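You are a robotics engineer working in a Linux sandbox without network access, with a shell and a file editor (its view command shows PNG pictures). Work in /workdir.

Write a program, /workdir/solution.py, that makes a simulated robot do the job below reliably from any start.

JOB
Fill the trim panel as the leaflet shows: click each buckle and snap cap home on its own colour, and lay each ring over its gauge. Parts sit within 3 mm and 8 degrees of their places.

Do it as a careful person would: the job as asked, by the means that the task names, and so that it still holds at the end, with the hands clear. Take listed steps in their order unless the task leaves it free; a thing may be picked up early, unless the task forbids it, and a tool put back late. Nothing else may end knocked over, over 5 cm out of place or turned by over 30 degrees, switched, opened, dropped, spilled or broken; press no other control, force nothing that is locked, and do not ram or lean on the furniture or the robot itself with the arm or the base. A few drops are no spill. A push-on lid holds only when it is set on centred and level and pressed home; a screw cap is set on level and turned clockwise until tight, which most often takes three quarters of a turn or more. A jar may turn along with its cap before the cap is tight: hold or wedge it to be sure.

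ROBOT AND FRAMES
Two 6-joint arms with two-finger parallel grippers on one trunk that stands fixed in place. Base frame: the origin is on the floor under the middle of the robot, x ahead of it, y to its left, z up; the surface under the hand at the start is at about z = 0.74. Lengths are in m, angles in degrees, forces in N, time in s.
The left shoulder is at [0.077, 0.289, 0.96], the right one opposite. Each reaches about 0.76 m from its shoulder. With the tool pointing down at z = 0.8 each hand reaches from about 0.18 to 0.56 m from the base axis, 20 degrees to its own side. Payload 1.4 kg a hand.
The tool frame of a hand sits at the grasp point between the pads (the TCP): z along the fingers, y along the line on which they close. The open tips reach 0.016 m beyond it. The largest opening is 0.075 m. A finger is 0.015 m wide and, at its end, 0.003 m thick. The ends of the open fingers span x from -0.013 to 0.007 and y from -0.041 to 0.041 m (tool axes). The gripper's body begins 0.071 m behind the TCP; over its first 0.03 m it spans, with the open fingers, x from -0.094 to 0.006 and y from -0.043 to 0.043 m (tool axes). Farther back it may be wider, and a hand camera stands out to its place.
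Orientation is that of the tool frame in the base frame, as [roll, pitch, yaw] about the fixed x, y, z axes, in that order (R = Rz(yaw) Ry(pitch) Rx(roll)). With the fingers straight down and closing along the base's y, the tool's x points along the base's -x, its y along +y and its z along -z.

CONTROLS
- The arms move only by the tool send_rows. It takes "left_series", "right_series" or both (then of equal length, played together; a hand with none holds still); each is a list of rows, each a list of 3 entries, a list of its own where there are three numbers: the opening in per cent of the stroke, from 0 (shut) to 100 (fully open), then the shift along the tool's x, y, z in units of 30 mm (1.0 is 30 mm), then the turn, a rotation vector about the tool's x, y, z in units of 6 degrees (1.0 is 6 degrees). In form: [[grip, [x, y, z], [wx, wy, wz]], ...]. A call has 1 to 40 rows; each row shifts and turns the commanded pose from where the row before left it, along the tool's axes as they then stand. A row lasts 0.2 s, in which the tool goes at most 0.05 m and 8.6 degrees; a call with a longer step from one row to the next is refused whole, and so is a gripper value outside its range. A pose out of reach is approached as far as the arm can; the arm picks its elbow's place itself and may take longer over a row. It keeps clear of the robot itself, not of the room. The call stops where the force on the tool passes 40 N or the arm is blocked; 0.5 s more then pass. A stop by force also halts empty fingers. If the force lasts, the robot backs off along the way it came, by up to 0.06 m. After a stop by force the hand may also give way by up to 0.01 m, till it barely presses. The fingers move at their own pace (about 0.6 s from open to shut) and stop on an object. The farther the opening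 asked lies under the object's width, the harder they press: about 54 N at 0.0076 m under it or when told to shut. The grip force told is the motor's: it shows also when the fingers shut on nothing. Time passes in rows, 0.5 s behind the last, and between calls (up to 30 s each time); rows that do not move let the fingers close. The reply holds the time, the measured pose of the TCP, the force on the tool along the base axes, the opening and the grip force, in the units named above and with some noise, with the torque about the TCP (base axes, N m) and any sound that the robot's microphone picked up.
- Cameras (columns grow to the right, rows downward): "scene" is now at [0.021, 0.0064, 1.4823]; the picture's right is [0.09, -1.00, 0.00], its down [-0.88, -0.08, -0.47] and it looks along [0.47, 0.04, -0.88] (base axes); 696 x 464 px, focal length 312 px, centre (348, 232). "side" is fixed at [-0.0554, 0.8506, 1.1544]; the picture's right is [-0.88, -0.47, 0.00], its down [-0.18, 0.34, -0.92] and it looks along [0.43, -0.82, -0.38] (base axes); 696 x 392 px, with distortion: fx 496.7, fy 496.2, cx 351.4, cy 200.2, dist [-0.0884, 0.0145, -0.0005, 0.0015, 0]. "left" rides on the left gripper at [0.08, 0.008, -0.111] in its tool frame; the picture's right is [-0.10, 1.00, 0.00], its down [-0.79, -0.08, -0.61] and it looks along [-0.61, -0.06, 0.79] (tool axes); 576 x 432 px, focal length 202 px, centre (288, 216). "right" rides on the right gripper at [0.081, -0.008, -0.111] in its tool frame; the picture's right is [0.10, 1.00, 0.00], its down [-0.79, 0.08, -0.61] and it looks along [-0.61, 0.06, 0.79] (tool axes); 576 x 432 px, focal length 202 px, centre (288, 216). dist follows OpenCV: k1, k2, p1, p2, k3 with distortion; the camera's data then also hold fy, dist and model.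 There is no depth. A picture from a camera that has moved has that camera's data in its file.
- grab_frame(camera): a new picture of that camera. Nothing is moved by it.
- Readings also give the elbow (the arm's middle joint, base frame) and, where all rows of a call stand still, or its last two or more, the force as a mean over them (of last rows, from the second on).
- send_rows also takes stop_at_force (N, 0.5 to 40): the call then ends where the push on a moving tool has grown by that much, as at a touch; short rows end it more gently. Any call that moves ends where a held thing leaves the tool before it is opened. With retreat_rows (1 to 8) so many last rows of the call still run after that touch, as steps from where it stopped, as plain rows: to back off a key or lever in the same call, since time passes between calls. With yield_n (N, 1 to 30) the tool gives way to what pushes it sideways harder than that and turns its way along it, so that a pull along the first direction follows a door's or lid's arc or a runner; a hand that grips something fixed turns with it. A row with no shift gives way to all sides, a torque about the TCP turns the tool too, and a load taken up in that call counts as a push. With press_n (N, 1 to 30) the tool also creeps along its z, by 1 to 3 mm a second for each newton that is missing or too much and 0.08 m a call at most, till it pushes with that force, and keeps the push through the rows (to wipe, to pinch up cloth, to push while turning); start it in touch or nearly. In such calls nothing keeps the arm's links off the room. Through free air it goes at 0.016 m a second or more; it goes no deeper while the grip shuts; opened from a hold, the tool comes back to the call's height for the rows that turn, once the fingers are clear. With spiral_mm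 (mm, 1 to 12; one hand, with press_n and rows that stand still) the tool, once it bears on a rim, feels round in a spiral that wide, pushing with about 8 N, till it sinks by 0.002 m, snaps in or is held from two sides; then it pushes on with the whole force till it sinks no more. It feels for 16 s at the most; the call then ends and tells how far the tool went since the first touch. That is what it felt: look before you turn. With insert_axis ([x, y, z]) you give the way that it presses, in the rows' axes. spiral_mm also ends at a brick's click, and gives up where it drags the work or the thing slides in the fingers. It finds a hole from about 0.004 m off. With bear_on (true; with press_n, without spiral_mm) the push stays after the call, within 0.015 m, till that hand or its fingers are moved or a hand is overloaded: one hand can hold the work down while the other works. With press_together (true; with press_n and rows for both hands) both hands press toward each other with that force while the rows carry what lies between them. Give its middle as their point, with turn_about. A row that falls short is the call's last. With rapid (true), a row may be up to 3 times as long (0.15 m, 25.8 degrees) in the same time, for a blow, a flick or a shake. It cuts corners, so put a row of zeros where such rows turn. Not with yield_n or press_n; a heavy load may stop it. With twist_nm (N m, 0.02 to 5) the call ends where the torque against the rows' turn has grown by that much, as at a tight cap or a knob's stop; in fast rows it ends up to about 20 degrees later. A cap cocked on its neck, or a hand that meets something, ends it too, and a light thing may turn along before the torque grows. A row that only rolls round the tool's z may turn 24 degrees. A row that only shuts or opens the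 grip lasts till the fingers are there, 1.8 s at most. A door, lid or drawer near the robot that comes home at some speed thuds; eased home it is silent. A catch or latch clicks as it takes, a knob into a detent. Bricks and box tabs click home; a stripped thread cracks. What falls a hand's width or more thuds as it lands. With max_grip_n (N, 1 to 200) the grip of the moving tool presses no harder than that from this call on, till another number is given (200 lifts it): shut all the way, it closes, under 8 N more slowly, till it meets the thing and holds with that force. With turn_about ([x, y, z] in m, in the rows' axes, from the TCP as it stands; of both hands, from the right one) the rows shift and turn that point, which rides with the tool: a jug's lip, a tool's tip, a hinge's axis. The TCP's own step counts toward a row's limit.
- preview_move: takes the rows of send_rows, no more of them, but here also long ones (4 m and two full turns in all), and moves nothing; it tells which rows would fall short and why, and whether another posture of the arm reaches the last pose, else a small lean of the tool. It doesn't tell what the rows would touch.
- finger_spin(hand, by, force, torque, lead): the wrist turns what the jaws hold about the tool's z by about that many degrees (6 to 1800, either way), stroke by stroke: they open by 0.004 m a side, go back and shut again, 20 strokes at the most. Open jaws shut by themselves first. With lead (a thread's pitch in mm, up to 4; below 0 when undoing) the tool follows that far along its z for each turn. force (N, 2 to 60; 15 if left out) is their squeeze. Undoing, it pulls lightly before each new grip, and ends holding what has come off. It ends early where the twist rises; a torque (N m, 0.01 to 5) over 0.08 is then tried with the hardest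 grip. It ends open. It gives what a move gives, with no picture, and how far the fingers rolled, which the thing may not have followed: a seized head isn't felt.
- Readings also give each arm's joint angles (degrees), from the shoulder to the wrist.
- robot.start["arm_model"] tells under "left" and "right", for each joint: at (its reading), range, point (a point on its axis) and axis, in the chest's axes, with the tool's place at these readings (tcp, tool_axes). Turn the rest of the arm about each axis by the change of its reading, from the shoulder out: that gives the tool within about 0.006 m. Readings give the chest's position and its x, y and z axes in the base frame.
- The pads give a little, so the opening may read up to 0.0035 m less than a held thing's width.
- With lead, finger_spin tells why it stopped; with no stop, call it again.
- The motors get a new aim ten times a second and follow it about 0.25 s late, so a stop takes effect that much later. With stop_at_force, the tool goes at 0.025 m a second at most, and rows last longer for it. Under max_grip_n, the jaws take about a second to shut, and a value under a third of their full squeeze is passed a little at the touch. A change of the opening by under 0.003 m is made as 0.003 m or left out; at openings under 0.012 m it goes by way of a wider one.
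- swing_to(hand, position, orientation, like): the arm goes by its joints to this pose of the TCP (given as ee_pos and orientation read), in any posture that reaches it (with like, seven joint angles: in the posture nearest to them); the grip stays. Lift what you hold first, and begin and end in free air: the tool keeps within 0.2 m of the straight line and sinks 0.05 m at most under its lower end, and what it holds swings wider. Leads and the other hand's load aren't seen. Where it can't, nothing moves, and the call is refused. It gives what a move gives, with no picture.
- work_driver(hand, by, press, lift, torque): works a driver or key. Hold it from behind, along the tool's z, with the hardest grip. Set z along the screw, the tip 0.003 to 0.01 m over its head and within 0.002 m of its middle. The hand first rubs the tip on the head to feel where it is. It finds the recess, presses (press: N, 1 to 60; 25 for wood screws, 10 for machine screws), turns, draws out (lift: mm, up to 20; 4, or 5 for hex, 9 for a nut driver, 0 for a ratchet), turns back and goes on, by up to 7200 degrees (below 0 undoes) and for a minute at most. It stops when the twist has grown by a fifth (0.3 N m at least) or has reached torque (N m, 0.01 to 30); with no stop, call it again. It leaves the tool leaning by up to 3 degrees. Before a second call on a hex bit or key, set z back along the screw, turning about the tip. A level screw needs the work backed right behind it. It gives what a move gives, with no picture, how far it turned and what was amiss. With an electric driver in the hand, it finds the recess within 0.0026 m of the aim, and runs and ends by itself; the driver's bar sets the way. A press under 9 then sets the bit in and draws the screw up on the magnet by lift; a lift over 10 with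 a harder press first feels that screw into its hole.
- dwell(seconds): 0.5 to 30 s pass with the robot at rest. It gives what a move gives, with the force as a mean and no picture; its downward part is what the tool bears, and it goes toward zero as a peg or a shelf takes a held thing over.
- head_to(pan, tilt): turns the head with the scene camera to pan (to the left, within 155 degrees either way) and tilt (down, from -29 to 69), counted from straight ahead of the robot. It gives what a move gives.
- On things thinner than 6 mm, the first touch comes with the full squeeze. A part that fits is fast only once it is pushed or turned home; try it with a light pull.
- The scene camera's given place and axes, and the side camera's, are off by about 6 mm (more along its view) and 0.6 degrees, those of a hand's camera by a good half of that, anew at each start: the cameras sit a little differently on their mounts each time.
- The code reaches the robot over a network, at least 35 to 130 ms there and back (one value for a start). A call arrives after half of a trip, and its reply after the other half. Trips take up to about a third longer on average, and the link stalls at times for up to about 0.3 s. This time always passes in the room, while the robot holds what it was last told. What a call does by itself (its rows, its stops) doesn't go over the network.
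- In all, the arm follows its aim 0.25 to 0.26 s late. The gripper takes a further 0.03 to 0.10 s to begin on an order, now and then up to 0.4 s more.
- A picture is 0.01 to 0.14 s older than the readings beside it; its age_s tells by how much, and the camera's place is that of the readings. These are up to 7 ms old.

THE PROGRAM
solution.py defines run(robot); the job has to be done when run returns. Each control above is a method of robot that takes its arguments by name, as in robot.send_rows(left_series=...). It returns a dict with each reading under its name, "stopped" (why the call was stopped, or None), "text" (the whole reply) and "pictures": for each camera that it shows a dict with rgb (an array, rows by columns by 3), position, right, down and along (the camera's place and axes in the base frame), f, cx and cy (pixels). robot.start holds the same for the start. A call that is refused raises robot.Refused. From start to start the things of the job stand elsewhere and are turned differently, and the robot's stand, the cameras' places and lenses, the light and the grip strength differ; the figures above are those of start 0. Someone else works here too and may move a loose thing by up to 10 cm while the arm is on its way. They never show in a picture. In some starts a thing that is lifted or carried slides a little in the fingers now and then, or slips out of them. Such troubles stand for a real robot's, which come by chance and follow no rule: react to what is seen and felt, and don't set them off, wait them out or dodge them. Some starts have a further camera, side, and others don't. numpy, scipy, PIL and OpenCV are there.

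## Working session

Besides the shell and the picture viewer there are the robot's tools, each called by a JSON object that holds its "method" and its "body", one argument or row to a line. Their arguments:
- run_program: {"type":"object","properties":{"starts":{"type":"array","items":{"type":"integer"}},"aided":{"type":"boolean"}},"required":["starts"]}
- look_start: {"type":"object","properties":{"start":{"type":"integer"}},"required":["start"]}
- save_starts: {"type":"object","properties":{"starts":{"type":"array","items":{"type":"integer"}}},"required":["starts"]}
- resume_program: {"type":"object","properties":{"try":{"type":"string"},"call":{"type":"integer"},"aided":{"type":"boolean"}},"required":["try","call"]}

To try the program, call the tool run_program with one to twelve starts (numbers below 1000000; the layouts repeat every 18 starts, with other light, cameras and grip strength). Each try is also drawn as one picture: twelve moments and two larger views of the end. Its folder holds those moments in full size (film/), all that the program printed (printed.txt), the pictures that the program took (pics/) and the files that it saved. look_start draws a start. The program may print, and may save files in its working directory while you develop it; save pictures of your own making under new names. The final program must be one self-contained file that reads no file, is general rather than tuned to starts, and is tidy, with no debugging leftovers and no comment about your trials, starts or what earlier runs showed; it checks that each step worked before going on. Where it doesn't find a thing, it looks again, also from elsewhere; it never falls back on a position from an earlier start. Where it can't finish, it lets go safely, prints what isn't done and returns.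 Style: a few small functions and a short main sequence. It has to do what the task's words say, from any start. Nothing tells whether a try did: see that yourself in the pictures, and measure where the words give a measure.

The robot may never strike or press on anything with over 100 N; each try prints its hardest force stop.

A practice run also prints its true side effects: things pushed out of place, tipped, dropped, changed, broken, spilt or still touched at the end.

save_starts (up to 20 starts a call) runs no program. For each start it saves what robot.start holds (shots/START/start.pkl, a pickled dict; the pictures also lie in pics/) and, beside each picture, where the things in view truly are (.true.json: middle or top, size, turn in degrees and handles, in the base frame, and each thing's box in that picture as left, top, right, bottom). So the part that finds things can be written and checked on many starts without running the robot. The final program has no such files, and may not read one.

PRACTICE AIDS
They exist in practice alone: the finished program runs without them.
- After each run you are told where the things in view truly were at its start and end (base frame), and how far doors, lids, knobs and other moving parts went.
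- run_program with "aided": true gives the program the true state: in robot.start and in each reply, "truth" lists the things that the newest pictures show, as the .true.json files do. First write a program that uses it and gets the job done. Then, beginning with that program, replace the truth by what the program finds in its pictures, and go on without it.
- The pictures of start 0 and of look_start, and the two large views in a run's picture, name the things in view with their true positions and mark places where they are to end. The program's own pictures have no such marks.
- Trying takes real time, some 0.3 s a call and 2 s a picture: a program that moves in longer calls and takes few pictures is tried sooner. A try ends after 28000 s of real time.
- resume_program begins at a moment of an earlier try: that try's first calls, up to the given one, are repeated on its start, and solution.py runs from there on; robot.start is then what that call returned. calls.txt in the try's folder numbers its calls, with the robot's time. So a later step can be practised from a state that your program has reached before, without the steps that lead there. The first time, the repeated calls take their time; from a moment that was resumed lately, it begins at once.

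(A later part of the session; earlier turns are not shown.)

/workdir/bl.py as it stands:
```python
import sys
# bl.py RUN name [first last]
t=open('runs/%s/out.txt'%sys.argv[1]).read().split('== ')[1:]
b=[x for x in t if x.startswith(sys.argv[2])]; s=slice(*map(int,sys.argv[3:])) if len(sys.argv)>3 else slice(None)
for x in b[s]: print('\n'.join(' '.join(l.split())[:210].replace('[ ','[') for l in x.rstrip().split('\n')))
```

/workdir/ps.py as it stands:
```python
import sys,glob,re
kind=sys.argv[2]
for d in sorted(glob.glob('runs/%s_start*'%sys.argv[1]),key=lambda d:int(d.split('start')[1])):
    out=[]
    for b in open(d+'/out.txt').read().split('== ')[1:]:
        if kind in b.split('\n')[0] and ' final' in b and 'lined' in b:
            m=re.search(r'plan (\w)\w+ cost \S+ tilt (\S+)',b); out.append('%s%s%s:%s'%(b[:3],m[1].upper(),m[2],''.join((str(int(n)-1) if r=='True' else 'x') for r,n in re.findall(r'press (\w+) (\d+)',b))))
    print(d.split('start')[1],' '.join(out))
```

{"method": "run_program", "body": {
  "starts": [102,103,104,105,106,107,109,110,114,116,117,119],
  "aided": true
}}

```text
start 102: the program ran to its end; ended at 1252 s after 804 calls; force stops 0; side effects: none; picture: runs/048_start102/film.png
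truly, at the start (base frame, m): round ring middle [0.408, -0.298, 0.757], turned -92.0 degrees; d-shaped ring middle [0.329, -0.207, 0.757], turned -92.0 degrees; square ring middle [0.494, -0.213, 0.757], turned -92.0 degrees; triangle ring middle [0.33, -0.295, 0.757], turned -92.0 degrees; oval ring middle [0.411, -0.21, 0.757], turned -92.0 degrees; buckle tongue middle [0.389, 0.395, 0.746], turned -81.0 degrees; buckle tongue middle [0.279, 0.328, 0.746], turned -97.0 degrees; buckle tongue middle [0.475, 0.323, 0.746], turned -98.0 degrees; buckle tongue middle [0.581, 0.348, 0.746], turned -122.0 degrees; buckle tongue middle [0.309, 0.458, 0.746], turned -62.0 degrees; buckle tongue middle [0.397, 0.335, 0.746], turned -93.0 degrees; snap cap middle [0.303, 0.135, 0.745], turned -114.0 degrees; snap cap middle [0.503, 0.506, 0.745], turned 118.0 degrees; snap cap middle [0.406, -0.392, 0.745], turned 173.0 degrees; snap cap middle [0.274, 0.264, 0.745], turned -30.0 degrees; snap cap middle [0.402, 0.289, 0.745], turned 29.0 degrees
truly, at the end (base frame, m): round ring middle [0.522, 0.21, 0.751], turned -32.0 degrees; d-shaped ring middle [0.523, 0.129, 0.751], turned -89.0 degrees; square ring middle [0.523, 0.05, 0.751], turned -90.0 degrees; triangle ring middle [0.526, -0.03, 0.751], turned -90.0 degrees; oval ring middle [0.522, -0.11, 0.751], turned -90.0 degrees; buckle tongue middle [0.362, 0.215, 0.754], turned -90.0 degrees; buckle tongue middle [0.362, 0.149, 0.754], turned -90.0 degrees; buckle tongue middle [0.362, 0.083, 0.754], turned -90.0 degrees; buckle tongue middle [0.362, 0.017, 0.754], turned -90.0 degrees; buckle tongue middle [0.362, -0.049, 0.754], turned -90.0 degrees; buckle tongue middle [0.362, -0.115, 0.754], turned -90.0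 degrees; snap cap middle [0.463, 0.215, 0.756], turned -70.0 degrees; snap cap middle [0.463, 0.149, 0.756], turned 73.0 degrees; snap cap middle [0.463, 0.083, 0.756], turned -126.0 degrees; snap cap middle [0.463, 0.017, 0.756], turned -1.0 degrees; snap cap middle [0.463, -0.049, 0.756], turned -61.0 degrees
All parts are in their places.

start 103: the program ran to its end; ended at 1714 s after 1114 calls; force stops 0; side effects: none; picture: runs/048_start103/film.png
truly, at the start (base frame, m): round ring middle [0.641, -0.458, 0.757], turned -91.0 degrees; d-shaped ring middle [0.56, -0.368, 0.757], turned -91.0 degrees; square ring middle [0.725, -0.371, 0.757], turned -91.0 degrees; triangle ring middle [0.562, -0.456, 0.757], turned -91.0 degrees; oval ring middle [0.642, -0.37, 0.757], turned -91.0 degrees; buckle tongue middle [0.546, 0.346, 0.746], turned -101.0 degrees; buckle tongue middle [0.448, 0.246, 0.746], turned -100.0 degrees; buckle tongue middle [0.724, 0.191, 0.746], turned -100.0 degrees; buckle tongue middle [0.627, 0.361, 0.746], turned -85.0 degrees; buckle tongue middle [0.431, 0.352, 0.746], turned -87.0 degrees; buckle tongue middle [0.612, 0.234, 0.746], turned -100.0 degrees; snap cap middle [0.455, -0.344, 0.745], turned 48.0 degrees; snap cap middle [0.397, -0.103, 0.745], turned 92.0 degrees; snap cap middle [0.758, -0.124, 0.745], turned -60.0 degrees; snap cap middle [0.545, -0.29, 0.745], turned 156.0 degrees; snap cap middle [0.435, -0.24, 0.745], turned 73.0 degrees
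truly, at the end (base frame, m): round ring middle [0.673, 0.11, 0.751], turned -15.0 degrees; d-shaped ring middle [0.672, 0.03, 0.751], turned -90.0 degrees; square ring middle [0.671, -0.05, 0.751], turned -90.0 degrees; triangle ring middle [0.676, -0.13, 0.751], turned -90.0 degrees; oval ring middle [0.672, -0.21, 0.751], turned -89.0 degrees; buckle tongue middle [0.512, 0.115, 0.754], turned -90.0 degrees; buckle tongue middle [0.512, 0.049, 0.754], turned -90.0 degrees; buckle tongue middle [0.512, -0.017, 0.754], turned -90.0 degrees; buckle tongue middle [0.512, -0.083, 0.754], turned -90.0 degrees; buckle tongue middle [0.512, -0.149, 0.754], turned -90.0 degrees; buckle tongue middle [0.512, -0.215, 0.754], turned -90.0 degrees; snap cap middle [0.613, 0.115, 0.756], turned 107.0 degrees; snap cap middle [0.613, 0.049, 0.756], turned 108.0 degrees; snap cap middle [0.613, -0.017, 0.756], turned -20.0 degrees; snap cap middle [0.613, -0.083, 0.756], turned 113.0 degrees; snap cap middle [0.613, -0.149, 0.756], turned 72.0 degrees
All parts are in their places.

start 104: the program ran to its end; ended at 1406 s after 950 calls; force stops 0; side effects: none; picture: runs/048_start104/film.png
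truly, at the start (base frame, m): round ring middle [0.46, -0.357, 0.757], turned -72.0 degrees; d-shaped ring middle [0.354, -0.3, 0.757], turned -72.0 degrees; square ring middle [0.511, -0.248, 0.757], turned -72.0 degrees; triangle ring middle [0.386, -0.382, 0.757], turned -72.0 degrees; oval ring middle [0.433, -0.274, 0.757], turned -72.0 degrees; buckle tongue middle [0.456, 0.449, 0.746], turned -88.0 degrees; buckle tongue middle [0.355, 0.341, 0.746], turned -121.0 degrees; buckle tongue middle [0.615, 0.322, 0.746], turned -79.0 degrees; buckle tongue middle [0.441, 0.392, 0.746], turned -85.0 degrees; buckle tongue middle [0.335, 0.45, 0.746], turned -65.0 degrees; buckle tongue middle [0.435, 0.313, 0.746], turned -78.0 degrees; snap cap middle [0.338, 0.073, 0.745], turned -88.0 degrees; snap cap middle [0.536, 0.323, 0.745], turned 94.0 degrees; snap cap middle [0.327, -0.028, 0.745], turned 3.0 degrees; snap cap middle [0.329, 0.143, 0.745], turned -153.0 degrees; snap cap middle [0.681, 0.079, 0.745], turned 97.0 degrees
truly, at the end (base frame, m): round ring middle [0.572, 0.21, 0.751], turned 3.0 degrees; d-shaped ring middle [0.572, 0.13, 0.751], turned -89.0 degrees; square ring middle [0.572, 0.05, 0.751], turned 0.0 degrees; triangle ring middle [0.57, -0.026, 0.751], turned 30.0 degrees; oval ring middle [0.573, -0.11, 0.751], turned -89.0 degrees; buckle tongue middle [0.412, 0.215, 0.754], turned -90.0 degrees; buckle tongue middle [0.412, 0.149, 0.754], turned -90.0 degrees; buckle tongue middle [0.412, 0.083, 0.754], turned -90.0 degrees; buckle tongue middle [0.412, 0.017, 0.754], turned -90.0 degrees; buckle tongue middle [0.412, -0.049, 0.754], turned -90.0 degrees; buckle tongue middle [0.412, -0.115, 0.754], turned -90.0 degrees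; snap cap middle [0.513, 0.215, 0.756], turned -58.0 degrees; snap cap middle [0.513, 0.149, 0.756], turned 79.0 degrees; snap cap middle [0.513, 0.083, 0.756], turned 18.0 degrees; snap cap middle [0.513, 0.017, 0.756], turned -152.0 degrees; snap cap middle [0.513, -0.049, 0.756], turned 52.0 degrees
All parts are in their places.

start 105: the program ran to its end; ended at 1889 s after 1240 calls; force stops 0; side effects: none; picture: runs/048_start105/film.png
truly, at the start (base frame, m): round ring middle [0.644, -0.362, 0.757], turned -58.0 degrees; d-shaped ring middle [0.527, -0.331, 0.757], turned -58.0 degrees; square ring middle [0.668, -0.244, 0.757], turned -58.0 degrees; triangle ring middle [0.577, -0.404, 0.757], turned -58.0 degrees; oval ring middle [0.597, -0.287, 0.757], turned -58.0 degrees; buckle tongue middle [0.548, 0.393, 0.746], turned -90.0 degrees; buckle tongue middle [0.473, 0.342, 0.746], turned -83.0 degrees; buckle tongue middle [0.672, 0.341, 0.746], turned -87.0 degrees; buckle tongue middle [0.719, 0.418, 0.746], turned -116.0 degrees; buckle tongue middle [0.466, 0.463, 0.746], turned -80.0 degrees; buckle tongue middle [0.547, 0.335, 0.746], turned -93.0 degrees; snap cap middle [0.438, -0.131, 0.745], turned 168.0 degrees; snap cap middle [0.442, 0.154, 0.745], turned 53.0 degrees; snap cap middle [0.419, -0.186, 0.745], turned 38.0 degrees; snap cap middle [0.448, 0.217, 0.745], turned -123.0 degrees; snap cap middle [0.752, 0.255, 0.745], turned -110.0 degrees
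truly, at the end (base frame, m): round ring middle [0.672, 0.21, 0.751], turned 3.0 degrees; d-shaped ring middle [0.672, 0.13, 0.751], turned -90.0 degrees; square ring middle [0.673, 0.049, 0.751], turned 1.0 degrees; triangle ring middle [0.67, -0.026, 0.751], turned 29.0 degrees; oval ring middle [0.672, -0.111, 0.751], turned -90.0 degrees; buckle tongue middle [0.512, 0.215, 0.754], turned -90.0 degrees; buckle tongue middle [0.512, 0.149, 0.754], turned -90.0 degrees; buckle tongue middle [0.512, 0.083, 0.754], turned -90.0 degrees; buckle tongue middle [0.512, 0.017, 0.754], turned -90.0 degrees; buckle tongue middle [0.512, -0.049, 0.754], turned -90.0 degrees; buckle tongue middle [0.512, -0.115, 0.754], turned -90.0 degrees; snap cap middle [0.613, 0.215, 0.756], turned -163.0 degrees; snap cap middle [0.613, 0.149, 0.756], turned 54.0 degrees; snap cap middle [0.613, 0.083, 0.756], turned 85.0 degrees; snap cap middle [0.613, 0.017, 0.756], turned -137.0 degrees; snap cap middle [0.613, -0.049, 0.756], turned -169.0 degrees
All parts are in their places.

start 106: the program ran to its end; ended at 1537 s after 1050 calls; force stops 0; side effects: none; picture: runs/048_start106/film.png
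truly, at the start (base frame, m): round ring middle [0.572, -0.318, 0.757], turned -92.0 degrees; d-shaped ring middle [0.492, -0.227, 0.757], turned -92.0 degrees; square ring middle [0.658, -0.232, 0.757], turned -92.0 degrees; triangle ring middle [0.493, -0.315, 0.757], turned -92.0 degrees; oval ring middle [0.575, -0.23, 0.757], turned -92.0 degrees; buckle tongue middle [0.513, 0.469, 0.746], turned -96.0 degrees; buckle tongue middle [0.383, 0.381, 0.746], turned -85.0 degrees; buckle tongue middle [0.685, 0.396, 0.746], turned -87.0 degrees; buckle tongue middle [0.613, 0.46, 0.746], turned -115.0 degrees; buckle tongue middle [0.394, 0.499, 0.746], turned -60.0 degrees; buckle tongue middle [0.528, 0.396, 0.746], turned -85.0 degrees; snap cap middle [0.376, -0.011, 0.745], turned -126.0 degrees; snap cap middle [0.364, 0.294, 0.745], turned -102.0 degrees; snap cap middle [0.406, -0.118, 0.745], turned -164.0 degrees; snap cap middle [0.373, 0.099, 0.745], turned -86.0 degrees; snap cap middle [0.39, 0.193, 0.745], turned -25.0 degrees
truly, at the end (base frame, m): round ring middle [0.622, 0.26, 0.751], turned -2.0 degrees; d-shaped ring middle [0.622, 0.18, 0.751], turned -90.0 degrees; square ring middle [0.622, 0.1, 0.751], turned -1.0 degrees; triangle ring middle [0.626, 0.02, 0.751], turned -91.0 degrees; oval ring middle [0.622, -0.06, 0.751], turned -89.0 degrees; buckle tongue middle [0.462, 0.265, 0.754], turned -90.0 degrees; buckle tongue middle [0.462, 0.199, 0.754], turned -90.0 degrees; buckle tongue middle [0.462, 0.133, 0.754], turned -90.0 degrees; buckle tongue middle [0.462, 0.067, 0.754], turned -90.0 degrees; buckle tongue middle [0.462, 0.001, 0.754], turned -90.0 degrees; buckle tongue middle [0.462, -0.065, 0.754], turned -90.0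 degrees; snap cap middle [0.563, 0.265, 0.756], turned -80.0 degrees; snap cap middle [0.563, 0.199, 0.756], turned -117.0 degrees; snap cap middle [0.563, 0.133, 0.756], turned -179.0 degrees; snap cap middle [0.563, 0.067, 0.756], turned -86.0 degrees; snap cap middle [0.563, 0.001, 0.756], turned -40.0 degrees
All parts are in their places.

start 107: the program ran to its end; ended at 1193 s after 784 calls; force stops 0; side effects: none; picture: runs/048_start107/film.png
truly, at the start (base frame, m): round ring middle [0.482, -0.375, 0.757], turned -76.0 degrees; d-shaped ring middle [0.381, -0.309, 0.757], turned -76.0 degrees; square ring middle [0.541, -0.27, 0.757], turned -76.0 degrees; triangle ring middle [0.405, -0.394, 0.757], turned -76.0 degrees; oval ring middle [0.461, -0.29, 0.757], turned -76.0 degrees; buckle tongue middle [0.463, 0.416, 0.746], turned -86.0 degrees; buckle tongue middle [0.364, 0.348, 0.746], turned -84.0 degrees; buckle tongue middle [0.544, 0.339, 0.746], turned -88.0 degrees; buckle tongue middle [0.65, 0.353, 0.746], turned -118.0 degrees; buckle tongue middle [0.355, 0.41, 0.746], turned -95.0 degrees; buckle tongue middle [0.445, 0.32, 0.746], turned -100.0 degrees; snap cap middle [0.314, 0.177, 0.745], turned -99.0 degrees; snap cap middle [0.389, 0.495, 0.745], turned 117.0 degrees; snap cap middle [0.303, -0.323, 0.745], turned -66.0 degrees; snap cap middle [0.343, 0.226, 0.745], turned 148.0 degrees; snap cap middle [0.333, 0.109, 0.745], turned 40.0 degrees
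truly, at the end (base frame, m): round ring middle [0.572, 0.21, 0.751], turned -2.0 degrees; d-shaped ring middle [0.572, 0.13, 0.751], turned -90.0 degrees; square ring middle [0.572, 0.049, 0.751], turned -90.0 degrees; triangle ring middle [0.577, -0.03, 0.751], turned -90.0 degrees; oval ring middle [0.572, -0.11, 0.751], turned -90.0 degrees; buckle tongue middle [0.412, 0.215, 0.754], turned -90.0 degrees; buckle tongue middle [0.412, 0.149, 0.754], turned -90.0 degrees; buckle tongue middle [0.412, 0.083, 0.754], turned -90.0 degrees; buckle tongue middle [0.412, 0.017, 0.754], turned -90.0 degrees; buckle tongue middle [0.412, -0.049, 0.754], turned -90.0 degrees; buckle tongue middle [0.412, -0.115, 0.754], turned -90.0 degrees; snap cap middle [0.513, 0.215, 0.756], turned -83.0 degrees; snap cap middle [0.513, 0.149, 0.756], turned 71.0 degrees; snap cap middle [0.513, 0.083, 0.756], turned 37.0 degrees; snap cap middle [0.513, 0.017, 0.756], turned 133.0 degrees; snap cap middle [0.513, -0.049, 0.756], turned 11.0 degrees
All parts are in their places.

start 109: the program ran to its end; ended at 1406 s after 948 calls; force stops 0; side effects: none; picture: runs/048_start109/film.png
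truly, at the start (base frame, m): round ring middle [0.561, -0.463, 0.757], turned -81.0 degrees; d-shaped ring middle [0.465, -0.389, 0.757], turned -81.0 degrees; square ring middle [0.629, -0.363, 0.757], turned -81.0 degrees; triangle ring middle [0.483, -0.475, 0.757], turned -81.0 degrees; oval ring middle [0.547, -0.376, 0.757], turned -81.0 degrees; buckle tongue middle [0.497, 0.284, 0.746], turned -79.0 degrees; buckle tongue middle [0.41, 0.157, 0.746], turned -104.0 degrees; buckle tongue middle [0.689, 0.185, 0.746], turned -113.0 degrees; buckle tongue middle [0.69, 0.27, 0.746], turned -117.0 degrees; buckle tongue middle [0.405, 0.27, 0.746], turned -57.0 degrees; buckle tongue middle [0.492, 0.161, 0.746], turned -70.0 degrees; snap cap middle [0.37, 0.017, 0.745], turned 36.0 degrees; snap cap middle [0.468, 0.414, 0.745], turned 123.0 degrees; snap cap middle [0.381, -0.548, 0.745], turned -143.0 degrees; snap cap middle [0.334, 0.236, 0.745], turned 174.0 degrees; snap cap middle [0.703, -0.005, 0.745], turned -117.0 degrees
truly, at the end (base frame, m): round ring middle [0.622, 0.06, 0.751], turned -6.0 degrees; d-shaped ring middle [0.622, -0.02, 0.751], turned -91.0 degrees; square ring middle [0.622, -0.1, 0.751], turned -91.0 degrees; triangle ring middle [0.619, -0.177, 0.751], turned 30.0 degrees; oval ring middle [0.622, -0.26, 0.751], turned -90.0 degrees; buckle tongue middle [0.462, 0.065, 0.754], turned -90.0 degrees; buckle tongue middle [0.462, -0.001, 0.754], turned -90.0 degrees; buckle tongue middle [0.462, -0.067, 0.754], turned -90.0 degrees; buckle tongue middle [0.462, -0.133, 0.754], turned -90.0 degrees; buckle tongue middle [0.462, -0.199, 0.754], turned -90.0 degrees; buckle tongue middle [0.462, -0.265, 0.754], turned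 -90.0 degrees; snap cap middle [0.563, 0.065, 0.756], turned 50.0 degrees; snap cap middle [0.563, -0.001, 0.756], turned 77.0 degrees; snap cap middle [0.563, -0.067, 0.756], turned -70.0 degrees; snap cap middle [0.563, -0.133, 0.756], turned 97.0 degrees; snap cap middle [0.563, -0.199, 0.756], turned -129.0 degrees
All parts are in their places.

start 110: the program ran to its end; ended at 1244 s after 827 calls; force stops 0; side effects: none; picture: runs/048_start110/film.png
truly, at the start (base frame, m): round ring middle [0.499, -0.438, 0.757], turned -75.0 degrees; d-shaped ring middle [0.397, -0.375, 0.757], turned -75.0 degrees; square ring middle [0.556, -0.331, 0.757], turned -75.0 degrees; triangle ring middle [0.423, -0.458, 0.757], turned -75.0 degrees; oval ring middle [0.476, -0.353, 0.757], turned -75.0 degrees; buckle tongue middle [0.397, 0.302, 0.746], turned -109.0 degrees; buckle tongue middle [0.291, 0.222, 0.746], turned -104.0 degrees; buckle tongue middle [0.567, 0.214, 0.746], turned -85.0 degrees; buckle tongue middle [0.478, 0.258, 0.746], turned -86.0 degrees; buckle tongue middle [0.298, 0.288, 0.746], turned -67.0 degrees; buckle tongue middle [0.385, 0.238, 0.746], turned -96.0 degrees; snap cap middle [0.27, 0.047, 0.745], turned -133.0 degrees; snap cap middle [0.491, 0.192, 0.745], turned -66.0 degrees; snap cap middle [0.276, -0.075, 0.745], turned 84.0 degrees; snap cap middle [0.275, 0.137, 0.745], turned -128.0 degrees; snap cap middle [0.278, -0.19, 0.745], turned -6.0 degrees
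truly, at the end (base frame, m): round ring middle [0.523, 0.11, 0.751], turned -15.0 degrees; d-shaped ring middle [0.522, 0.029, 0.751], turned -90.0 degrees; square ring middle [0.522, -0.05, 0.751], turned 1.0 degrees; triangle ring middle [0.527, -0.131, 0.751], turned -90.0 degrees; oval ring middle [0.522, -0.21, 0.751], turned -90.0 degrees; buckle tongue middle [0.362, 0.115, 0.754], turned -90.0 degrees; buckle tongue middle [0.362, 0.049, 0.754], turned -90.0 degrees; buckle tongue middle [0.362, -0.017, 0.754], turned -90.0 degrees; buckle tongue middle [0.362, -0.083, 0.754], turned -90.0 degrees; buckle tongue middle [0.362, -0.149, 0.754], turned -90.0 degrees; buckle tongue middle [0.362, -0.215, 0.754], turned -90.0 degrees; snap cap middle [0.463, 0.115, 0.756], turned -104.0 degrees; snap cap middle [0.463, 0.049, 0.756], turned -84.0 degrees; snap cap middle [0.463, -0.017, 0.756], turned 55.0 degrees; snap cap middle [0.463, -0.083, 0.756], turned -159.0 degrees; snap cap middle [0.463, -0.149, 0.756], turned -50.0 degrees
All parts are in their places.

start 114: the program ran to its end; ended at 1592 s after 1048 calls; force stops 0; side effects: none; picture: runs/048_start114/film.png
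truly, at the start (base frame, m): round ring middle [0.536, -0.417, 0.757], turned -101.0 degrees; d-shaped ring middle [0.471, -0.315, 0.757], turned -101.0 degrees; square ring middle [0.633, -0.346, 0.757], turned -101.0 degrees; triangle ring middle [0.458, -0.402, 0.757], turned -101.0 degrees; oval ring middle [0.552, -0.33, 0.757], turned -101.0 degrees; buckle tongue middle [0.548, 0.309, 0.746], turned -87.0 degrees; buckle tongue middle [0.429, 0.223, 0.746], turned -90.0 degrees; buckle tongue middle [0.677, 0.219, 0.746], turned -62.0 degrees; buckle tongue middle [0.676, 0.352, 0.746], turned -120.0 degrees; buckle tongue middle [0.465, 0.282, 0.746], turned -93.0 degrees; buckle tongue middle [0.547, 0.25, 0.746], turned -87.0 degrees; snap cap middle [0.457, -0.149, 0.745], turned 93.0 degrees; snap cap middle [0.404, -0.182, 0.745], turned -70.0 degrees; snap cap middle [0.444, -0.066, 0.745], turned 127.0 degrees; snap cap middle [0.432, 0.088, 0.745], turned 56.0 degrees; snap cap middle [0.439, 0.039, 0.745], turned -40.0 degrees
truly, at the end (base frame, m): round ring middle [0.672, 0.11, 0.751], turned -25.0 degrees; d-shaped ring middle [0.672, 0.03, 0.751], turned -86.0 degrees; square ring middle [0.672, -0.05, 0.751], turned -90.0 degrees; triangle ring middle [0.676, -0.131, 0.751], turned -89.0 degrees; oval ring middle [0.672, -0.21, 0.751], turned -90.0 degrees; buckle tongue middle [0.512, 0.115, 0.754], turned -90.0 degrees; buckle tongue middle [0.512, 0.049, 0.754], turned -90.0 degrees; buckle tongue middle [0.512, -0.017, 0.754], turned -90.0 degrees; buckle tongue middle [0.512, -0.083, 0.754], turned -90.0 degrees; buckle tongue middle [0.512, -0.149, 0.754], turned -90.0 degrees; buckle tongue middle [0.512, -0.215, 0.754],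 turned -90.0 degrees; snap cap middle [0.613, 0.115, 0.756], turned 124.0 degrees; snap cap middle [0.613, 0.049, 0.756], turned -43.0 degrees; snap cap middle [0.613, -0.017, 0.756], turned 128.0 degrees; snap cap middle [0.613, -0.083, 0.756], turned 26.0 degrees; snap cap middle [0.613, -0.149, 0.756], turned -71.0 degrees
All parts are in their places.

start 116: the program ran to its end; ended at 1557 s after 1023 calls; force stops 0; side effects: none; picture: runs/048_start116/film.png
truly, at the start (base frame, m): round ring middle [0.598, -0.441, 0.757], turned -103.0 degrees; d-shaped ring middle [0.538, -0.336, 0.757], turned -103.0 degrees; square ring middle [0.699, -0.375, 0.757], turned -103.0 degrees; triangle ring middle [0.522, -0.423, 0.757], turned -103.0 degrees; oval ring middle [0.619, -0.356, 0.757], turned -103.0 degrees; buckle tongue middle [0.548, 0.334, 0.746], turned -75.0 degrees; buckle tongue middle [0.435, 0.211, 0.746], turned -92.0 degrees; buckle tongue middle [0.747, 0.212, 0.746], turned -110.0 degrees; buckle tongue middle [0.655, 0.278, 0.746], turned -83.0 degrees; buckle tongue middle [0.447, 0.352, 0.746], turned -70.0 degrees; buckle tongue middle [0.565, 0.244, 0.746], turned -92.0 degrees; snap cap middle [0.409, -0.093, 0.745], turned -91.0 degrees; snap cap middle [0.423, -0.146, 0.745], turned -140.0 degrees; snap cap middle [0.423, -0.226, 0.745], turned -70.0 degrees; snap cap middle [0.445, 0.102, 0.745], turned 164.0 degrees; snap cap middle [0.404, 0.106, 0.745], turned 89.0 degrees
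truly, at the end (base frame, m): round ring middle [0.672, 0.109, 0.751], turned -28.0 degrees; d-shaped ring middle [0.673, 0.03, 0.751], turned -91.0 degrees; square ring middle [0.672, -0.05, 0.751], turned -90.0 degrees; triangle ring middle [0.677, -0.13, 0.751], turned -89.0 degrees; oval ring middle [0.672, -0.21, 0.751], turned -90.0 degrees; buckle tongue middle [0.512, 0.115, 0.754], turned -90.0 degrees; buckle tongue middle [0.512, 0.049, 0.754], turned -90.0 degrees; buckle tongue middle [0.512, -0.017, 0.754], turned -90.0 degrees; buckle tongue middle [0.512, -0.083, 0.754], turned -90.0 degrees; buckle tongue middle [0.512, -0.149, 0.754], turned -90.0 degrees; buckle tongue middle [0.512, -0.215, 0.754], turned -90.0 degrees; snap cap middle [0.613, 0.115, 0.756], turned -60.0 degrees; snap cap middle [0.613, 0.049, 0.756], turned -125.0 degrees; snap cap middle [0.613, -0.017, 0.756], turned -55.0 degrees; snap cap middle [0.613, -0.083, 0.756], turned 134.0 degrees; snap cap middle [0.613, -0.149, 0.756], turned 58.0 degrees
All parts are in their places.

start 117: the program ran to its end; ended at 1562 s after 1031 calls; force stops 0; side effects: none; picture: runs/048_start117/film.png
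truly, at the start (base frame, m): round ring middle [0.529, -0.491, 0.757], turned -110.0 degrees; d-shaped ring middle [0.48, -0.38, 0.757], turned -110.0 degrees; square ring middle [0.636, -0.436, 0.757], turned -110.0 degrees; triangle ring middle [0.455, -0.465, 0.757], turned -110.0 degrees; oval ring middle [0.558, -0.408, 0.757], turned -110.0 degrees; buckle tongue middle [0.559, 0.247, 0.746], turned -68.0 degrees; buckle tongue middle [0.467, 0.203, 0.746], turned -105.0 degrees; buckle tongue middle [0.619, 0.178, 0.746], turned -112.0 degrees; buckle tongue middle [0.712, 0.183, 0.746], turned -93.0 degrees; buckle tongue middle [0.449, 0.287, 0.746], turned -88.0 degrees; buckle tongue middle [0.547, 0.185, 0.746], turned -93.0 degrees; snap cap middle [0.438, 0.018, 0.745], turned 46.0 degrees; snap cap middle [0.587, 0.392, 0.745], turned -171.0 degrees; snap cap middle [0.437, -0.191, 0.745], turned 89.0 degrees; snap cap middle [0.426, -0.05, 0.745], turned 67.0 degrees; snap cap middle [0.418, 0.118, 0.745], turned 81.0 degrees
truly, at the end (base frame, m): round ring middle [0.673, 0.06, 0.751], turned -35.0 degrees; d-shaped ring middle [0.673, -0.021, 0.751], turned -89.0 degrees; square ring middle [0.671, -0.1, 0.751], turned -91.0 degrees; triangle ring middle [0.676, -0.181, 0.751], turned -90.0 degrees; oval ring middle [0.672, -0.26, 0.751], turned -89.0 degrees; buckle tongue middle [0.512, 0.065, 0.754], turned -90.0 degrees; buckle tongue middle [0.512, -0.001, 0.754], turned -90.0 degrees; buckle tongue middle [0.512, -0.067, 0.754], turned -90.0 degrees; buckle tongue middle [0.512, -0.133, 0.754], turned -90.0 degrees; buckle tongue middle [0.512, -0.199, 0.754], turned -90.0 degrees; buckle tongue middle [0.512, -0.265, 0.754],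 turned -90.0 degrees; snap cap middle [0.613, 0.065, 0.756], turned 46.0 degrees; snap cap middle [0.613, -0.001, 0.756], turned 143.0 degrees; snap cap middle [0.613, -0.067, 0.756], turned 89.0 degrees; snap cap middle [0.613, -0.133, 0.756], turned 52.0 degrees; snap cap middle [0.613, -0.199, 0.756], turned 50.0 degrees
All parts are in their places.

start 119: the program ran to its end; ended at 1366 s after 915 calls; force stops 0; side effects: none; picture: runs/048_start119/film.png
truly, at the start (base frame, m): round ring middle [0.45, -0.449, 0.757], turned -105.0 degrees; d-shaped ring middle [0.393, -0.343, 0.757], turned -105.0 degrees; square ring middle [0.553, -0.385, 0.757], turned -105.0 degrees; triangle ring middle [0.374, -0.429, 0.757], turned -105.0 degrees; oval ring middle [0.473, -0.364, 0.757], turned -105.0 degrees; buckle tongue middle [0.438, 0.309, 0.746], turned -96.0 degrees; buckle tongue middle [0.373, 0.25, 0.746], turned -88.0 degrees; buckle tongue middle [0.612, 0.231, 0.746], turned -78.0 degrees; buckle tongue middle [0.63, 0.331, 0.746], turned -103.0 degrees; buckle tongue middle [0.337, 0.31, 0.746], turned -94.0 degrees; buckle tongue middle [0.526, 0.249, 0.746], turned -87.0 degrees; snap cap middle [0.34, -0.184, 0.745], turned -161.0 degrees; snap cap middle [0.361, 0.187, 0.745], turned -2.0 degrees; snap cap middle [0.326, -0.237, 0.745], turned 95.0 degrees; snap cap middle [0.329, 0.023, 0.745], turned 90.0 degrees; snap cap middle [0.299, 0.083, 0.745], turned -28.0 degrees
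truly, at the end (base frame, m): round ring middle [0.572, 0.11, 0.751], turned -14.0 degrees; d-shaped ring middle [0.572, 0.03, 0.751], turned -90.0 degrees; square ring middle [0.573, -0.05, 0.751], turned -90.0 degrees; triangle ring middle [0.576, -0.13, 0.751], turned -89.0 degrees; oval ring middle [0.571, -0.21, 0.751], turned -90.0 degrees; buckle tongue middle [0.412, 0.115, 0.754], turned -90.0 degrees; buckle tongue middle [0.412, 0.049, 0.754], turned -90.0 degrees; buckle tongue middle [0.412, -0.017, 0.754], turned -90.0 degrees; buckle tongue middle [0.412, -0.083, 0.754], turned -90.0 degrees; buckle tongue middle [0.412, -0.149, 0.754], turned -90.0 degrees; buckle tongue middle [0.412, -0.215, 0.754], turned -90.0 degrees; snap cap middle [0.513, 0.115, 0.756], turned -118.0 degrees; snap cap middle [0.513, 0.049, 0.756], turned -17.0 degrees; snap cap middle [0.513, -0.017, 0.756], turned 81.0 degrees; snap cap middle [0.513, -0.083, 0.756], turned 75.0 degrees; snap cap middle [0.513, -0.149, 0.756], turned -73.0 degrees
All parts are in their places.
```

```bash
cd /workdir; python su.py 048; grep -h -E "HEARD|REFUSED|SHORT" runs/048_*/out.txt | cut -c1-150 | sed 's/[0-9]\+/N/g' | sort | uniq -c | sort -rn | head; cat su.py
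```

```text
102 804 blub:F!!! redb:FF!! whib:F!! greb:r,F! blab:F! yelb:F!
103 1114 blub:F!! redb:F! whib:F!!!! greb:F! blab:r,F! yelb:r,F!!! redc:D,D,D,D,r,F
104 950 blub:F!! redb:F!!! whib:F!!! greb:F!! blab:F! yelb:F! whic:FF
105 1240 blub:F!!! redb:F! whib:FFF!!!!!!!!!v,F!! greb:D,r,F!!! blab:F! yelb:r,F!! bluc:D,D,D,r,F! trir:Fh
106 1050 blub:F!!! redb:F!!! whib:FFF!!!!!!!! greb:F!!! blab:F! yelb:F!
107 784 blub:F!!! redb:F!!! whib:F!! greb:F!!! blab:F! yelb:F!
109 948 blub:F! redb:F!! whib:F! greb:F! blab:r,F!!!!! yelb:F!!!!! bluc:D,D,D,r,F
110 827 blub:p,F!! redb:F!! whib:r,F! greb:F! blab:r,F! yelb:r,F!!
114 1048 blub:F!! redb:p,F!!! whib:F!!!!! greb:F!!!!! blab:r,FF! yelb:r,F!!!!!,As! yelc:F!! grec:F! Dr:r,p,F
116 1023 blub:F!! redb:F!! whib:r,F!! greb:F!!!! blab:r,F!! yelb:r,F!!! redc:F!! blac:F! Dr:r,Fh
117 1031 blub:F!!! redb:F!! whib:F!! greb:r,F!!! blab:r,F!! yelb:r,F!!! yelc:F! redc:F! bluc:F! whic:D,D,D,D,r,F rour:r,Fh squr:Fh
119 915 blub:F!! redb:F! whib:F!! greb:F! blab:F! yelb:r,F!!! ovar:Fh
import sys,glob,re
# per part: calls, attempts
for d in sorted(glob.glob('runs/%s_start*'%sys.argv[1]),key=lambda d:int(d.split('start')[1])):
    t=open(d+'/out.txt').read(); bl=t.split('== ')[1:]; P={}
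    calls=[int(b.split('\n')[0].split()[-1]) for b in bl]; calls.append(len(open(d+'/calls.txt').readlines()))
    for b,c0,c1 in zip(bl,calls,calls[1:]):
        n=''.join(w[:k] for w,k in zip(b.split()[:2],(3,1))); 
        code='x' if 'locate False' in b else 'D' if 'DRAG' in b else 'p' if 'pick False' in b else 'r' if ' final' not in b else 'F'*b.count('lined True')+'f'*b.count('lined False')+'s'*('lined' not in b)+'h'*('home False' in b)+'!'*b.count('STOPPED')+'v'*('put ' in b)
        P.setdefault(n,[]).append(('A' if 'AJAR' in b else '')+code)
    print(d.split('start')[1],calls[-1],' '.join('%s:%s'%(k,','.join(v)) for k,v in P.items() if v not in(['F'],['r','F'])))
```

```bash
cd /workdir && python bl.py 048_start105 "white buckle" | grep -v STOPPED | cut -c1-190; python bl.py 048_start106 "white buckle" | grep -v STOPPED | cut -c1-190;  python bl.py 048_start114 "yellow buckle" | grep -v STOPPED | cut -c1-190
```

```text
white buckle call 96
locate True [77.4 292. -8. 2.9] 20:98/96,33,39,33,96 72/52/36 59/43/36
plan left cost 4 tilt 34 final
pick True w 34.8/35.6 [2.9 0. 5.4 0. -0.4 0. ] 21:69/92 22:74/84 23:71/88
lined True w 34.8 slip [-1. 0.1 -0.5 0. -0.3 0. ] q2 96 aim [-0.3 -0. -0. 0. -0.2 -0.3] 24:88/75 25:82/64 T[484, 81, 762] y-90.0 t93
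lower [-31.3 -0.7 1.1 -0. -2.4 -0.4] tip -0.4
lower [-31. -0.1 1. 0.1 -2.5 -0.3] tip -0.5
slide [-13.9 1.2 0.4 0.6 0.1 -0.2] tip -0.2
slide [-5.1 -1. 1. -0.1 -1.1 0.1] tip -0.1
press False 6 [0.9 1.2 3.5 -1.6 -3.7 0.7] tip 1.5
slide [-3.1 -1. 3.1 -1.2 -5. 0.4] tip 0.8
slide [-26.9 -1.4 3. -0.6 -1. 0.3] tip 1.9
lined True w 34.8 slip [-1.4 0.1 -2.2 0.3 2.6 -0. ] q2 96 aim [0.4 -0.2 0. 0.1 2.6 -0.2] 26:86/62 27:84/67 T[485, 81, 760] y-91.0 t88
lower [-30.6 -0.6 0.8 0.1 0.4 -0.2] tip 1.0
lower [-30.1 0.2 0.8 0.2 0.3 -0. ] tip 1.0
lower [-30.4 -0. 1.1 0.3 0.4 -0.1] tip 1.3
slide [-3.3 1.3 0.7 0. -1.4 0.4] tip 0.3
press False 6 [1.6 2. 3.1 -1.5 -3.9 0.8] tip 1.9
slide [-25.1 -1.4 2.6 -0.5 -1.5 0.5] tip 2.2
lined True w 34.8 slip [-2.5 -0.1 -2.5 -0. 3.4 0.6] q2 95 aim [-0.3 -0.3 -0. -0. 3.7 0.7] 28:81/65 29:82/54 30:79/64 31:78/64 T[485, 80, 762] y-90.0 t86
lower [-30.3 -1. 1.4 -0.2 1.3 0.6] tip 2.0
slide [-21.4 0.6 1.4 1.7 1. -1.2] tip 2.0
slide [-20.7 0.9 1.8 1.9 1.2 -1.1] tip 2.4
slide [-29.8 0.4 1.2 0.2 -0.1 0.2] tip 1.4
put [-177.1 39. 52.5 149.7]
white buckle call 209
locate True [-173.8 38.6 -8. -30.3] 32:90/100,42,100,35,100 73/47/36 64/44/41
plan left cost 0 tilt 12 final
pick True w 35.0/35.6 [1.3 0. 3.3 0. -0.5 0. ] 33:97/100 34:80/95 35:71/97 36:79/95
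lined True w 35.0 slip [1.1 -0. 0.2 -0.3 -1. -0.9] q2 67 aim [-0.4 0.5 -0. -0.3 -0.8 -0.7] 37:97/85 38:83/98 39:83/87 40:80/95 T[483, 82, 761] y-90.0 t93
lower [-32.6 0.9 -1.2 -0.1 -2.7 -0.7] tip -1.2
lower [-31.7 0.2 -1.1 -0.2 -2.9 -0.7] tip -1.2
slide [-2.1 2.2 -0.9 -0. -1.7 0.3] tip -0.5
press True 3 [0. 1.2 -0.3 -0.3 -2.1 0.1] tip -0.1
white buckle call 105
locate True [141.4 297. -8. 3.4] 22:40/95,95,31,25,95 69/46/36 59/42/18
plan left cost 8 tilt 38 final
pick True w 34.8/35.6 [1.5 0. 4.9 0. -0.2 0. ] 23:15/93 24:20/89 25:20/85
lined True w 34.8 slip [-0.9 -0.4 -0.6 0.4 -0.8 -0.6] q2 118 aim [-0.1 0.2 -0. 0.4 -0.6 -0.1] 26:89/62 27:73/62 28:74/60 T[435, 131, 763] y-90.0 t93
lower [-30.6 0.4 1. 0.4 -2.9 -0. ] tip 0.2
slide [-4.5 1.4 0.2 0.3 -1.6 0.4] tip -0.2
press False 6 [-0.6 1.1 1.7 -1.1 -3.1 0.6] tip 0.9
slide [-26.4 -0.6 0.9 -0.4 -1.1 0.3] tip 0.7
lined True w 34.8 slip [1.4 -0.2 2.2 -0.1 5.7 -1.6] q2 118 aim [0.1 0.1 0. -0.9 6.2 0.1] 29:88/70 30:73/72 31:73/68 32:72/57 T[434, 130, 760] y-89.0 t91
lower [-29.1 -0.9 3.3 -1.1 3.6 0.1] tip -0.4
lower [-28.6 -1.5 3.7 -1.1 3.4 0.1] tip -0.1
lower [-28.2 -1.7 3.9 -1.1 3.4 0.1] tip 0.2
slide [-19.3 0.8 2.6 0.1 1.7 0. ] tip -1.8
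slide [-18.9 0.8 2.6 0.1 1.7 0. ] tip -1.8
slide [-27.4 -2.5 4. -0.2 -1. -0.1] tip -1.2
lined True w 34.8 slip [-0.9 0.2 -1.3 0.1 0.7 -0.8] q2 118 aim [-0.3 -0.2 -0. -0.6 0.8 0.5] 33:93/64 34:72/66 35:74/68 T[436, 129, 762] y-89.0 t88
lower [-30.8 -0.8 1.1 -0.6 -1.6 0.4] tip 0.9
slide [-3.4 1.6 1.8 -0.1 -2. 0.8] tip 1.5
press True 5 [1. 0.1 2.9 -1. -3. 1. ] tip 2.3
yellow buckle call 298
locate True [-46.8 299.6 -8. 2.5] 53:94/96,51,98 73/62/34 80/61
plan left cost 14 tilt 10 [-179. 40. -8. 0.]
pick True w 34.8/35.6 [0.7 0. 2.1 0. -0.4 0. ] 54:97/97 55:94/97 56:93/96
put [-184.3 29. 51.4 -179.8]
yellow buckle call 327
locate True [-175. 42.1 -8. -0.1] 57:84/98,50,98 74/62/34 73/54
plan right cost 0 tilt 4 final
pick True w 34.8/35.6 [1.4 0. 3.1 0. -0.4 0. ] 58:80/100 59:61/97
lined True w 34.8 slip [1.2 0.1 0.3 -0. -1.3 -0.3] q2 75 aim [0.1 -0.1 0. -0.1 -1.2 -0.3] 60:91/92 61:87/95 T[485, -214, 766] y-90.0 t94
lower [-31.9 -0.2 -1. -0.1 -3.1 -0.3] tip -1.0
slide [-3.6 1.2 -1.6 0.2 -1.8 -0.2] tip -1.1
press False 6 [1. -1.5 0.5 0.1 -4.4 -0.5] tip -0.1
slide [-3.8 0.3 0.9 0.2 -5.7 -0.4] tip -0.2
slide [-4.2 0.3 0.8 0.1 -5.7 -0.4] tip -0.4
slide [-5. -0.2 0.5 -0.1 -5.8 -0.4] tip -0.7
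yellow buckle call 372
AJAR
plan right cost 0 tilt 6 final
pick True w 35.2/35.6 [1.1 0. 2.5 0. -0.5 0. ] 62:98/67 63:94/70 64:91/66 65:93/66
press True 3 [0.5 -0.5 0.3 0.1 -0.5 -1.3] tip 1.8
```

```bash
cd /workdir && python bl.py 048_start105 "white buckle" | grep STOPPED | cut -c1-30 | tr '\n' ' '; cat pf.py; python ps.py 048 buckle | tail -80 | cut -c1-160
```

```text
STOPPED 126 stopped in row 6 ( STOPPED 127 stopped in row 7 ( STOPPED 128 stopped in row 8 ( STOPPED 129 stopped in row 9 ( STOPPED 130 stopped in row 9 ( STOPPED 165 stopped in row 4 ( STOPPED 166 stopped in row 8 ( STOPPED 167 stopped in row 8 ( STOPPED 168 stopped in row 9 ( STOPPED 247 stopped in row 7 ( STOPPED 248 stopped in row 8 ( from solution import *
import sys
_,L,M=pickle.load(open('runs/%s/log.pkl'%sys.argv[1],'rb'))
f=lambda v:' '.join('%5.1f'%x for x in v)
for r in sys.argv[2:]:
  a,b=map(int,r.split('-')); print('--')
  for m in M:
    if a<=m['call']<=b:
        R=m['reply']; s=m['side']; print(m['call'],s[0],'n%d'%m['n'],'lag',f(m['aim']-m['q']),'| tip',f(apply(m['pose'],TIP)),'| F',f(R.get(s+'_mean force',R[s+'_wrist_force'])),'w%.1f g%.0f'%(1000*R[s+'_width'],R[s+'_gripper_force']),str(R['stopped'] or '')[11:20],str(R.get('heard') or '')[:30])
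102 bluL0:3 redL8:2 whiL0:2 greL0:2 blaL4:2 yelL8:2
103 bluL6:2 redL14:2 whiL40:4 greL34:2 blaR4:2 yelR4:3
104 bluL6:2 redL4:3 whiL34:4 greL4:2 blaL12:2 yelL28:2
105 bluL12:3 redL8:2 whiL34:xx whiL12:2 greL20:3 blaL32:1 yelR10:2
106 bluL10:3 redL6:3 whiL38:x4 greL34:3 blaL14:2 yelL24:2
107 bluL6:3 redL6:3 whiL8:2 greL38:4 blaL10:2 yelL26:2
109 bluL4:2 redL12:2 whiL38:2 greL38:2 blaR20:5 yelR38:5
110 bluL2:2 redL8:3 whiL2:2 greL6:2 blaL14:2 yelR0:2
114 bluL10:3 redL16:3 whiL38:5 greL40:5 blaR6:2 yelR4:x
116 bluL10:3 redL16:3 whiL26:2 greL36:4 blaR16:2 yelR16:3
117 bluL14:3 redL24:2 whiL34:3 greR10:3 blaR6:2 yelR4:3
119 bluL4:2 redL4:2 whiL32:3 greL36:2 blaL32:1 yelR0:3
```

```bash
cd /workdir && python pf.py 048_start105 123-132 162-170 244-249 | cut -c1-150; python pf.py 048_start114 345-362 | cut -c1-150
```

```text
--
123 l n1 lag  -0.0   1.6  -0.3  -0.0  -0.0   0.0 | tip -132.3  32.9  -0.5 | F  -3.0   1.7   4.0 w34.8 g57  
124 l n10 lag   1.4   2.3  -1.4  -1.4  -1.6   0.9 | tip -115.1  34.2  -0.2 | F -11.7   2.8   6.8 w34.8 g57  
125 l n4 lag   0.3   1.2  -1.4  -3.3   0.7  -0.2 | tip -106.3  31.9  -0.1 | F  -8.5   5.3   3.2 w34.8 g56  
126 l n1 lag   2.5  -1.7  -4.0 -16.0  -7.3   0.0 | tip -104.3  32.5   0.8 | F -11.3  -0.6  -3.4 w34.8 g57 row 6 (le 
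127 l n1 lag   3.2  -2.3  -5.1 -20.6  -9.5  -0.0 | tip -102.0  33.3   1.2 | F -15.1  -1.5  -4.7 w34.8 g57 row 7 (le 
128 l n1 lag   3.8  -2.5  -6.0 -23.6 -10.7  -0.0 | tip -100.9  33.0   1.9 | F -19.2  -1.8  -3.4 w34.8 g57 row 8 (le 
129 l n1 lag   4.6  -2.8  -7.7 -27.5 -12.7   0.0 | tip -100.8  33.7   0.6 | F -25.7  -0.5  -5.2 w34.8 g57 row 9 (le 
130 l n1 lag   5.4  -2.9 -10.1 -30.3 -14.8  -0.2 | tip -99.8  33.7   1.8 | F -30.0  -0.7  -5.4 w34.8 g57 row 9 (le 
131 l n1 lag   0.1  -0.2  -0.3  -0.3  -0.1  -0.1 | tip -100.2  33.9   1.5 | F  -4.7   0.8  -0.1 w34.8 g57  
132 l n13 lag  -1.7  -3.4   2.2   7.3   0.5  -2.0 | tip -104.2  31.7   0.8 | F  18.4  -5.8 -11.5 w34.8 g57  
--
162 l n1 lag  -0.1   1.5  -0.3  -0.0  -0.0   0.0 | tip -131.2  32.9   1.3 | F  -3.8   2.6   2.6 w34.8 g57  
163 l n9 lag   0.8   1.5  -0.8  -0.4  -1.1   1.0 | tip -104.2  34.1   0.3 | F  -5.6   1.6   3.3 w34.8 g57  
164 l n1 lag   2.3  -1.7  -3.7 -14.8  -6.7   0.2 | tip -98.3  34.4   3.4 | F -13.3   0.5  -4.2 w34.8 g56  
165 l n1 lag   3.5  -2.3  -5.2 -20.5  -9.3  -0.3 | tip -99.0  34.1   2.7 | F -18.1  -0.4  -3.5 w34.8 g57 row 4 (le 
166 l n1 lag   3.8  -2.4  -6.2 -22.4 -10.1   0.0 | tip -99.2  34.7   2.0 | F -21.1  -0.1  -2.9 w34.8 g57 row 8 (le 
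167 l n1 lag   4.6  -2.8  -7.7 -26.4 -12.1  -0.1 | tip -98.9  35.0   1.8 | F -24.9  -0.2  -5.0 w34.8 g57 row 8 (le 
168 l n1 lag   5.4  -3.1  -9.8 -29.6 -14.1  -0.2 | tip -99.1  34.9   2.0 | F -27.8  -1.5  -6.2 w34.8 g57 row 9 (le 
169 l n1 lag   0.1  -0.1  -0.3  -0.2  -0.1  -0.0 | tip -99.2  34.6   1.9 | F  -3.9   1.8   0.6 w34.8 g57  
170 l n13 lag  -0.6  -1.7   1.2   2.5   0.7  -0.2 | tip -126.0  31.4   2.2 | F   5.1  -1.1  -2.6 w34.8 g57  
--
244 l n2 lag   0.0   0.1  -0.4   0.0   0.0  -0.0 | tip -137.2  33.6  -1.3 | F   0.6  -1.1  -0.4 w35.0 g57  
245 l n2 lag   0.0   0.1  -0.4   0.0  -0.0  -0.0 | tip -136.4  33.2  -1.2 | F   1.6  -1.7  -0.4 w35.0 g56  
246 l n10 lag   0.7   1.6  -1.1   0.6  -1.3   0.7 | tip -106.7  34.7  -0.5 | F -10.7   2.8   2.3 w35.0 g57  
247 l n1 lag   2.6  -1.8  -3.6 -18.6  -8.0  -0.1 | tip -106.2  34.3   0.1 | F  -8.8  -2.8  -1.8 w35.0 g58 row 7 (le 
248 l n1 lag   3.3  -2.4  -4.7 -24.2 -10.3  -0.3 | tip -104.5  34.2   0.2 | F -16.7  -1.1  -2.6 w35.0 g57 row 8 (le snap
249 l n1 lag   0.0  -0.1  -0.2  -0.2  -0.1  -0.1 | tip -104.6  33.8  -0.1 | F  -7.4   2.1  -2.0 w35.0 g56  
--
345 r n1 lag  -0.1   0.0  -0.3   0.0   0.4   0.0 | tip -198.2  41.7  -7.0 | F   0.5   0.4  -0.1 w34.8 g57  
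346 r n5 lag  -0.0  -2.4  -0.2   0.0   0.1  -0.0 | tip -183.9  53.1  32.0 | F   0.4   1.2  -3.8 w34.8 g57  
347 r n9 lag  -0.1  -1.8   0.8  -1.1  -0.9  -0.7 | tip -110.7 -162.3  58.6 | F   7.8   1.9  -0.5 w34.8 g57  
348 r n2 lag   0.4   1.4   0.1  -0.5  -0.6  -0.5 | tip -116.9 -161.8  44.2 | F  -0.3  -0.8   2.6 w34.8 g57  
350 r n1 lag   0.4   1.4  -0.3  -0.8  -0.6  -0.7 | tip -120.0 -162.0  37.2 | F  -4.9  -1.5   1.8 w34.8 g57  
351 r n3 lag   0.1   1.5  -0.3  -0.6  -0.2  -0.7 | tip -131.3 -164.7  10.4 | F  -4.4  -1.0   1.8 w34.8 g57  
353 r n3 lag   0.1   1.4  -0.3  -0.0  -0.0   0.0 | tip -136.2 -165.1   1.6 | F  -5.1  -1.0   1.4 w34.8 g57  
354 r n1 lag   0.1   1.7  -0.3  -0.0   0.0   0.0 | tip -136.3 -165.0   1.5 | F  -3.1  -0.8   2.2 w34.8 g57  
355 r n1 lag   0.1   1.5  -0.3  -0.0   0.0  -0.1 | tip -137.6 -165.3  -1.0 | F  -3.1  -0.7   2.2 w34.8 g57  
356 r n10 lag   0.0   1.7  -1.7  -0.3  -1.7  -0.3 | tip -109.3 -163.9  -1.1 | F -10.6  -2.2   0.9 w34.8 g57  
357 r n1 lag  -0.9  -2.1  -4.0 -20.4   2.8  -0.0 | tip -107.7 -165.5  -0.4 | F  -9.9   0.4  -1.0 w34.8 g56 row 7 (ri 
358 r n1 lag  -1.3  -2.7  -5.3 -26.6   4.0  -0.1 | tip -106.5 -166.0  -0.3 | F -15.7   1.1  -0.9 w34.8 g57 row 8 (ri 
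359 r n1 lag  -1.4  -3.0  -6.2 -30.4   4.7   0.0 | tip -106.3 -166.1  -0.3 | F -15.2   1.0  -2.9 w34.8 g57 row 8 (ri 
360 r n1 lag  -1.8  -3.3  -8.0 -35.8   5.4   0.0 | tip -104.7 -166.4  -0.7 | F -15.9   2.1  -4.5 w34.8 g57 row 8 (ri 
361 r n1 lag  -2.0  -2.8 -11.2 -39.9   6.5  -0.1 | tip -103.5 -166.7  -0.1 | F -27.0   0.6  -6.6 w34.8 g57 row 9 (ri 
362 r n1 lag  -0.1  -0.2  -0.3  -0.4   0.1  -0.0 | tip -104.7 -166.5  -0.1 | F  -6.6   0.4  -0.1 w34.8 g58  
```

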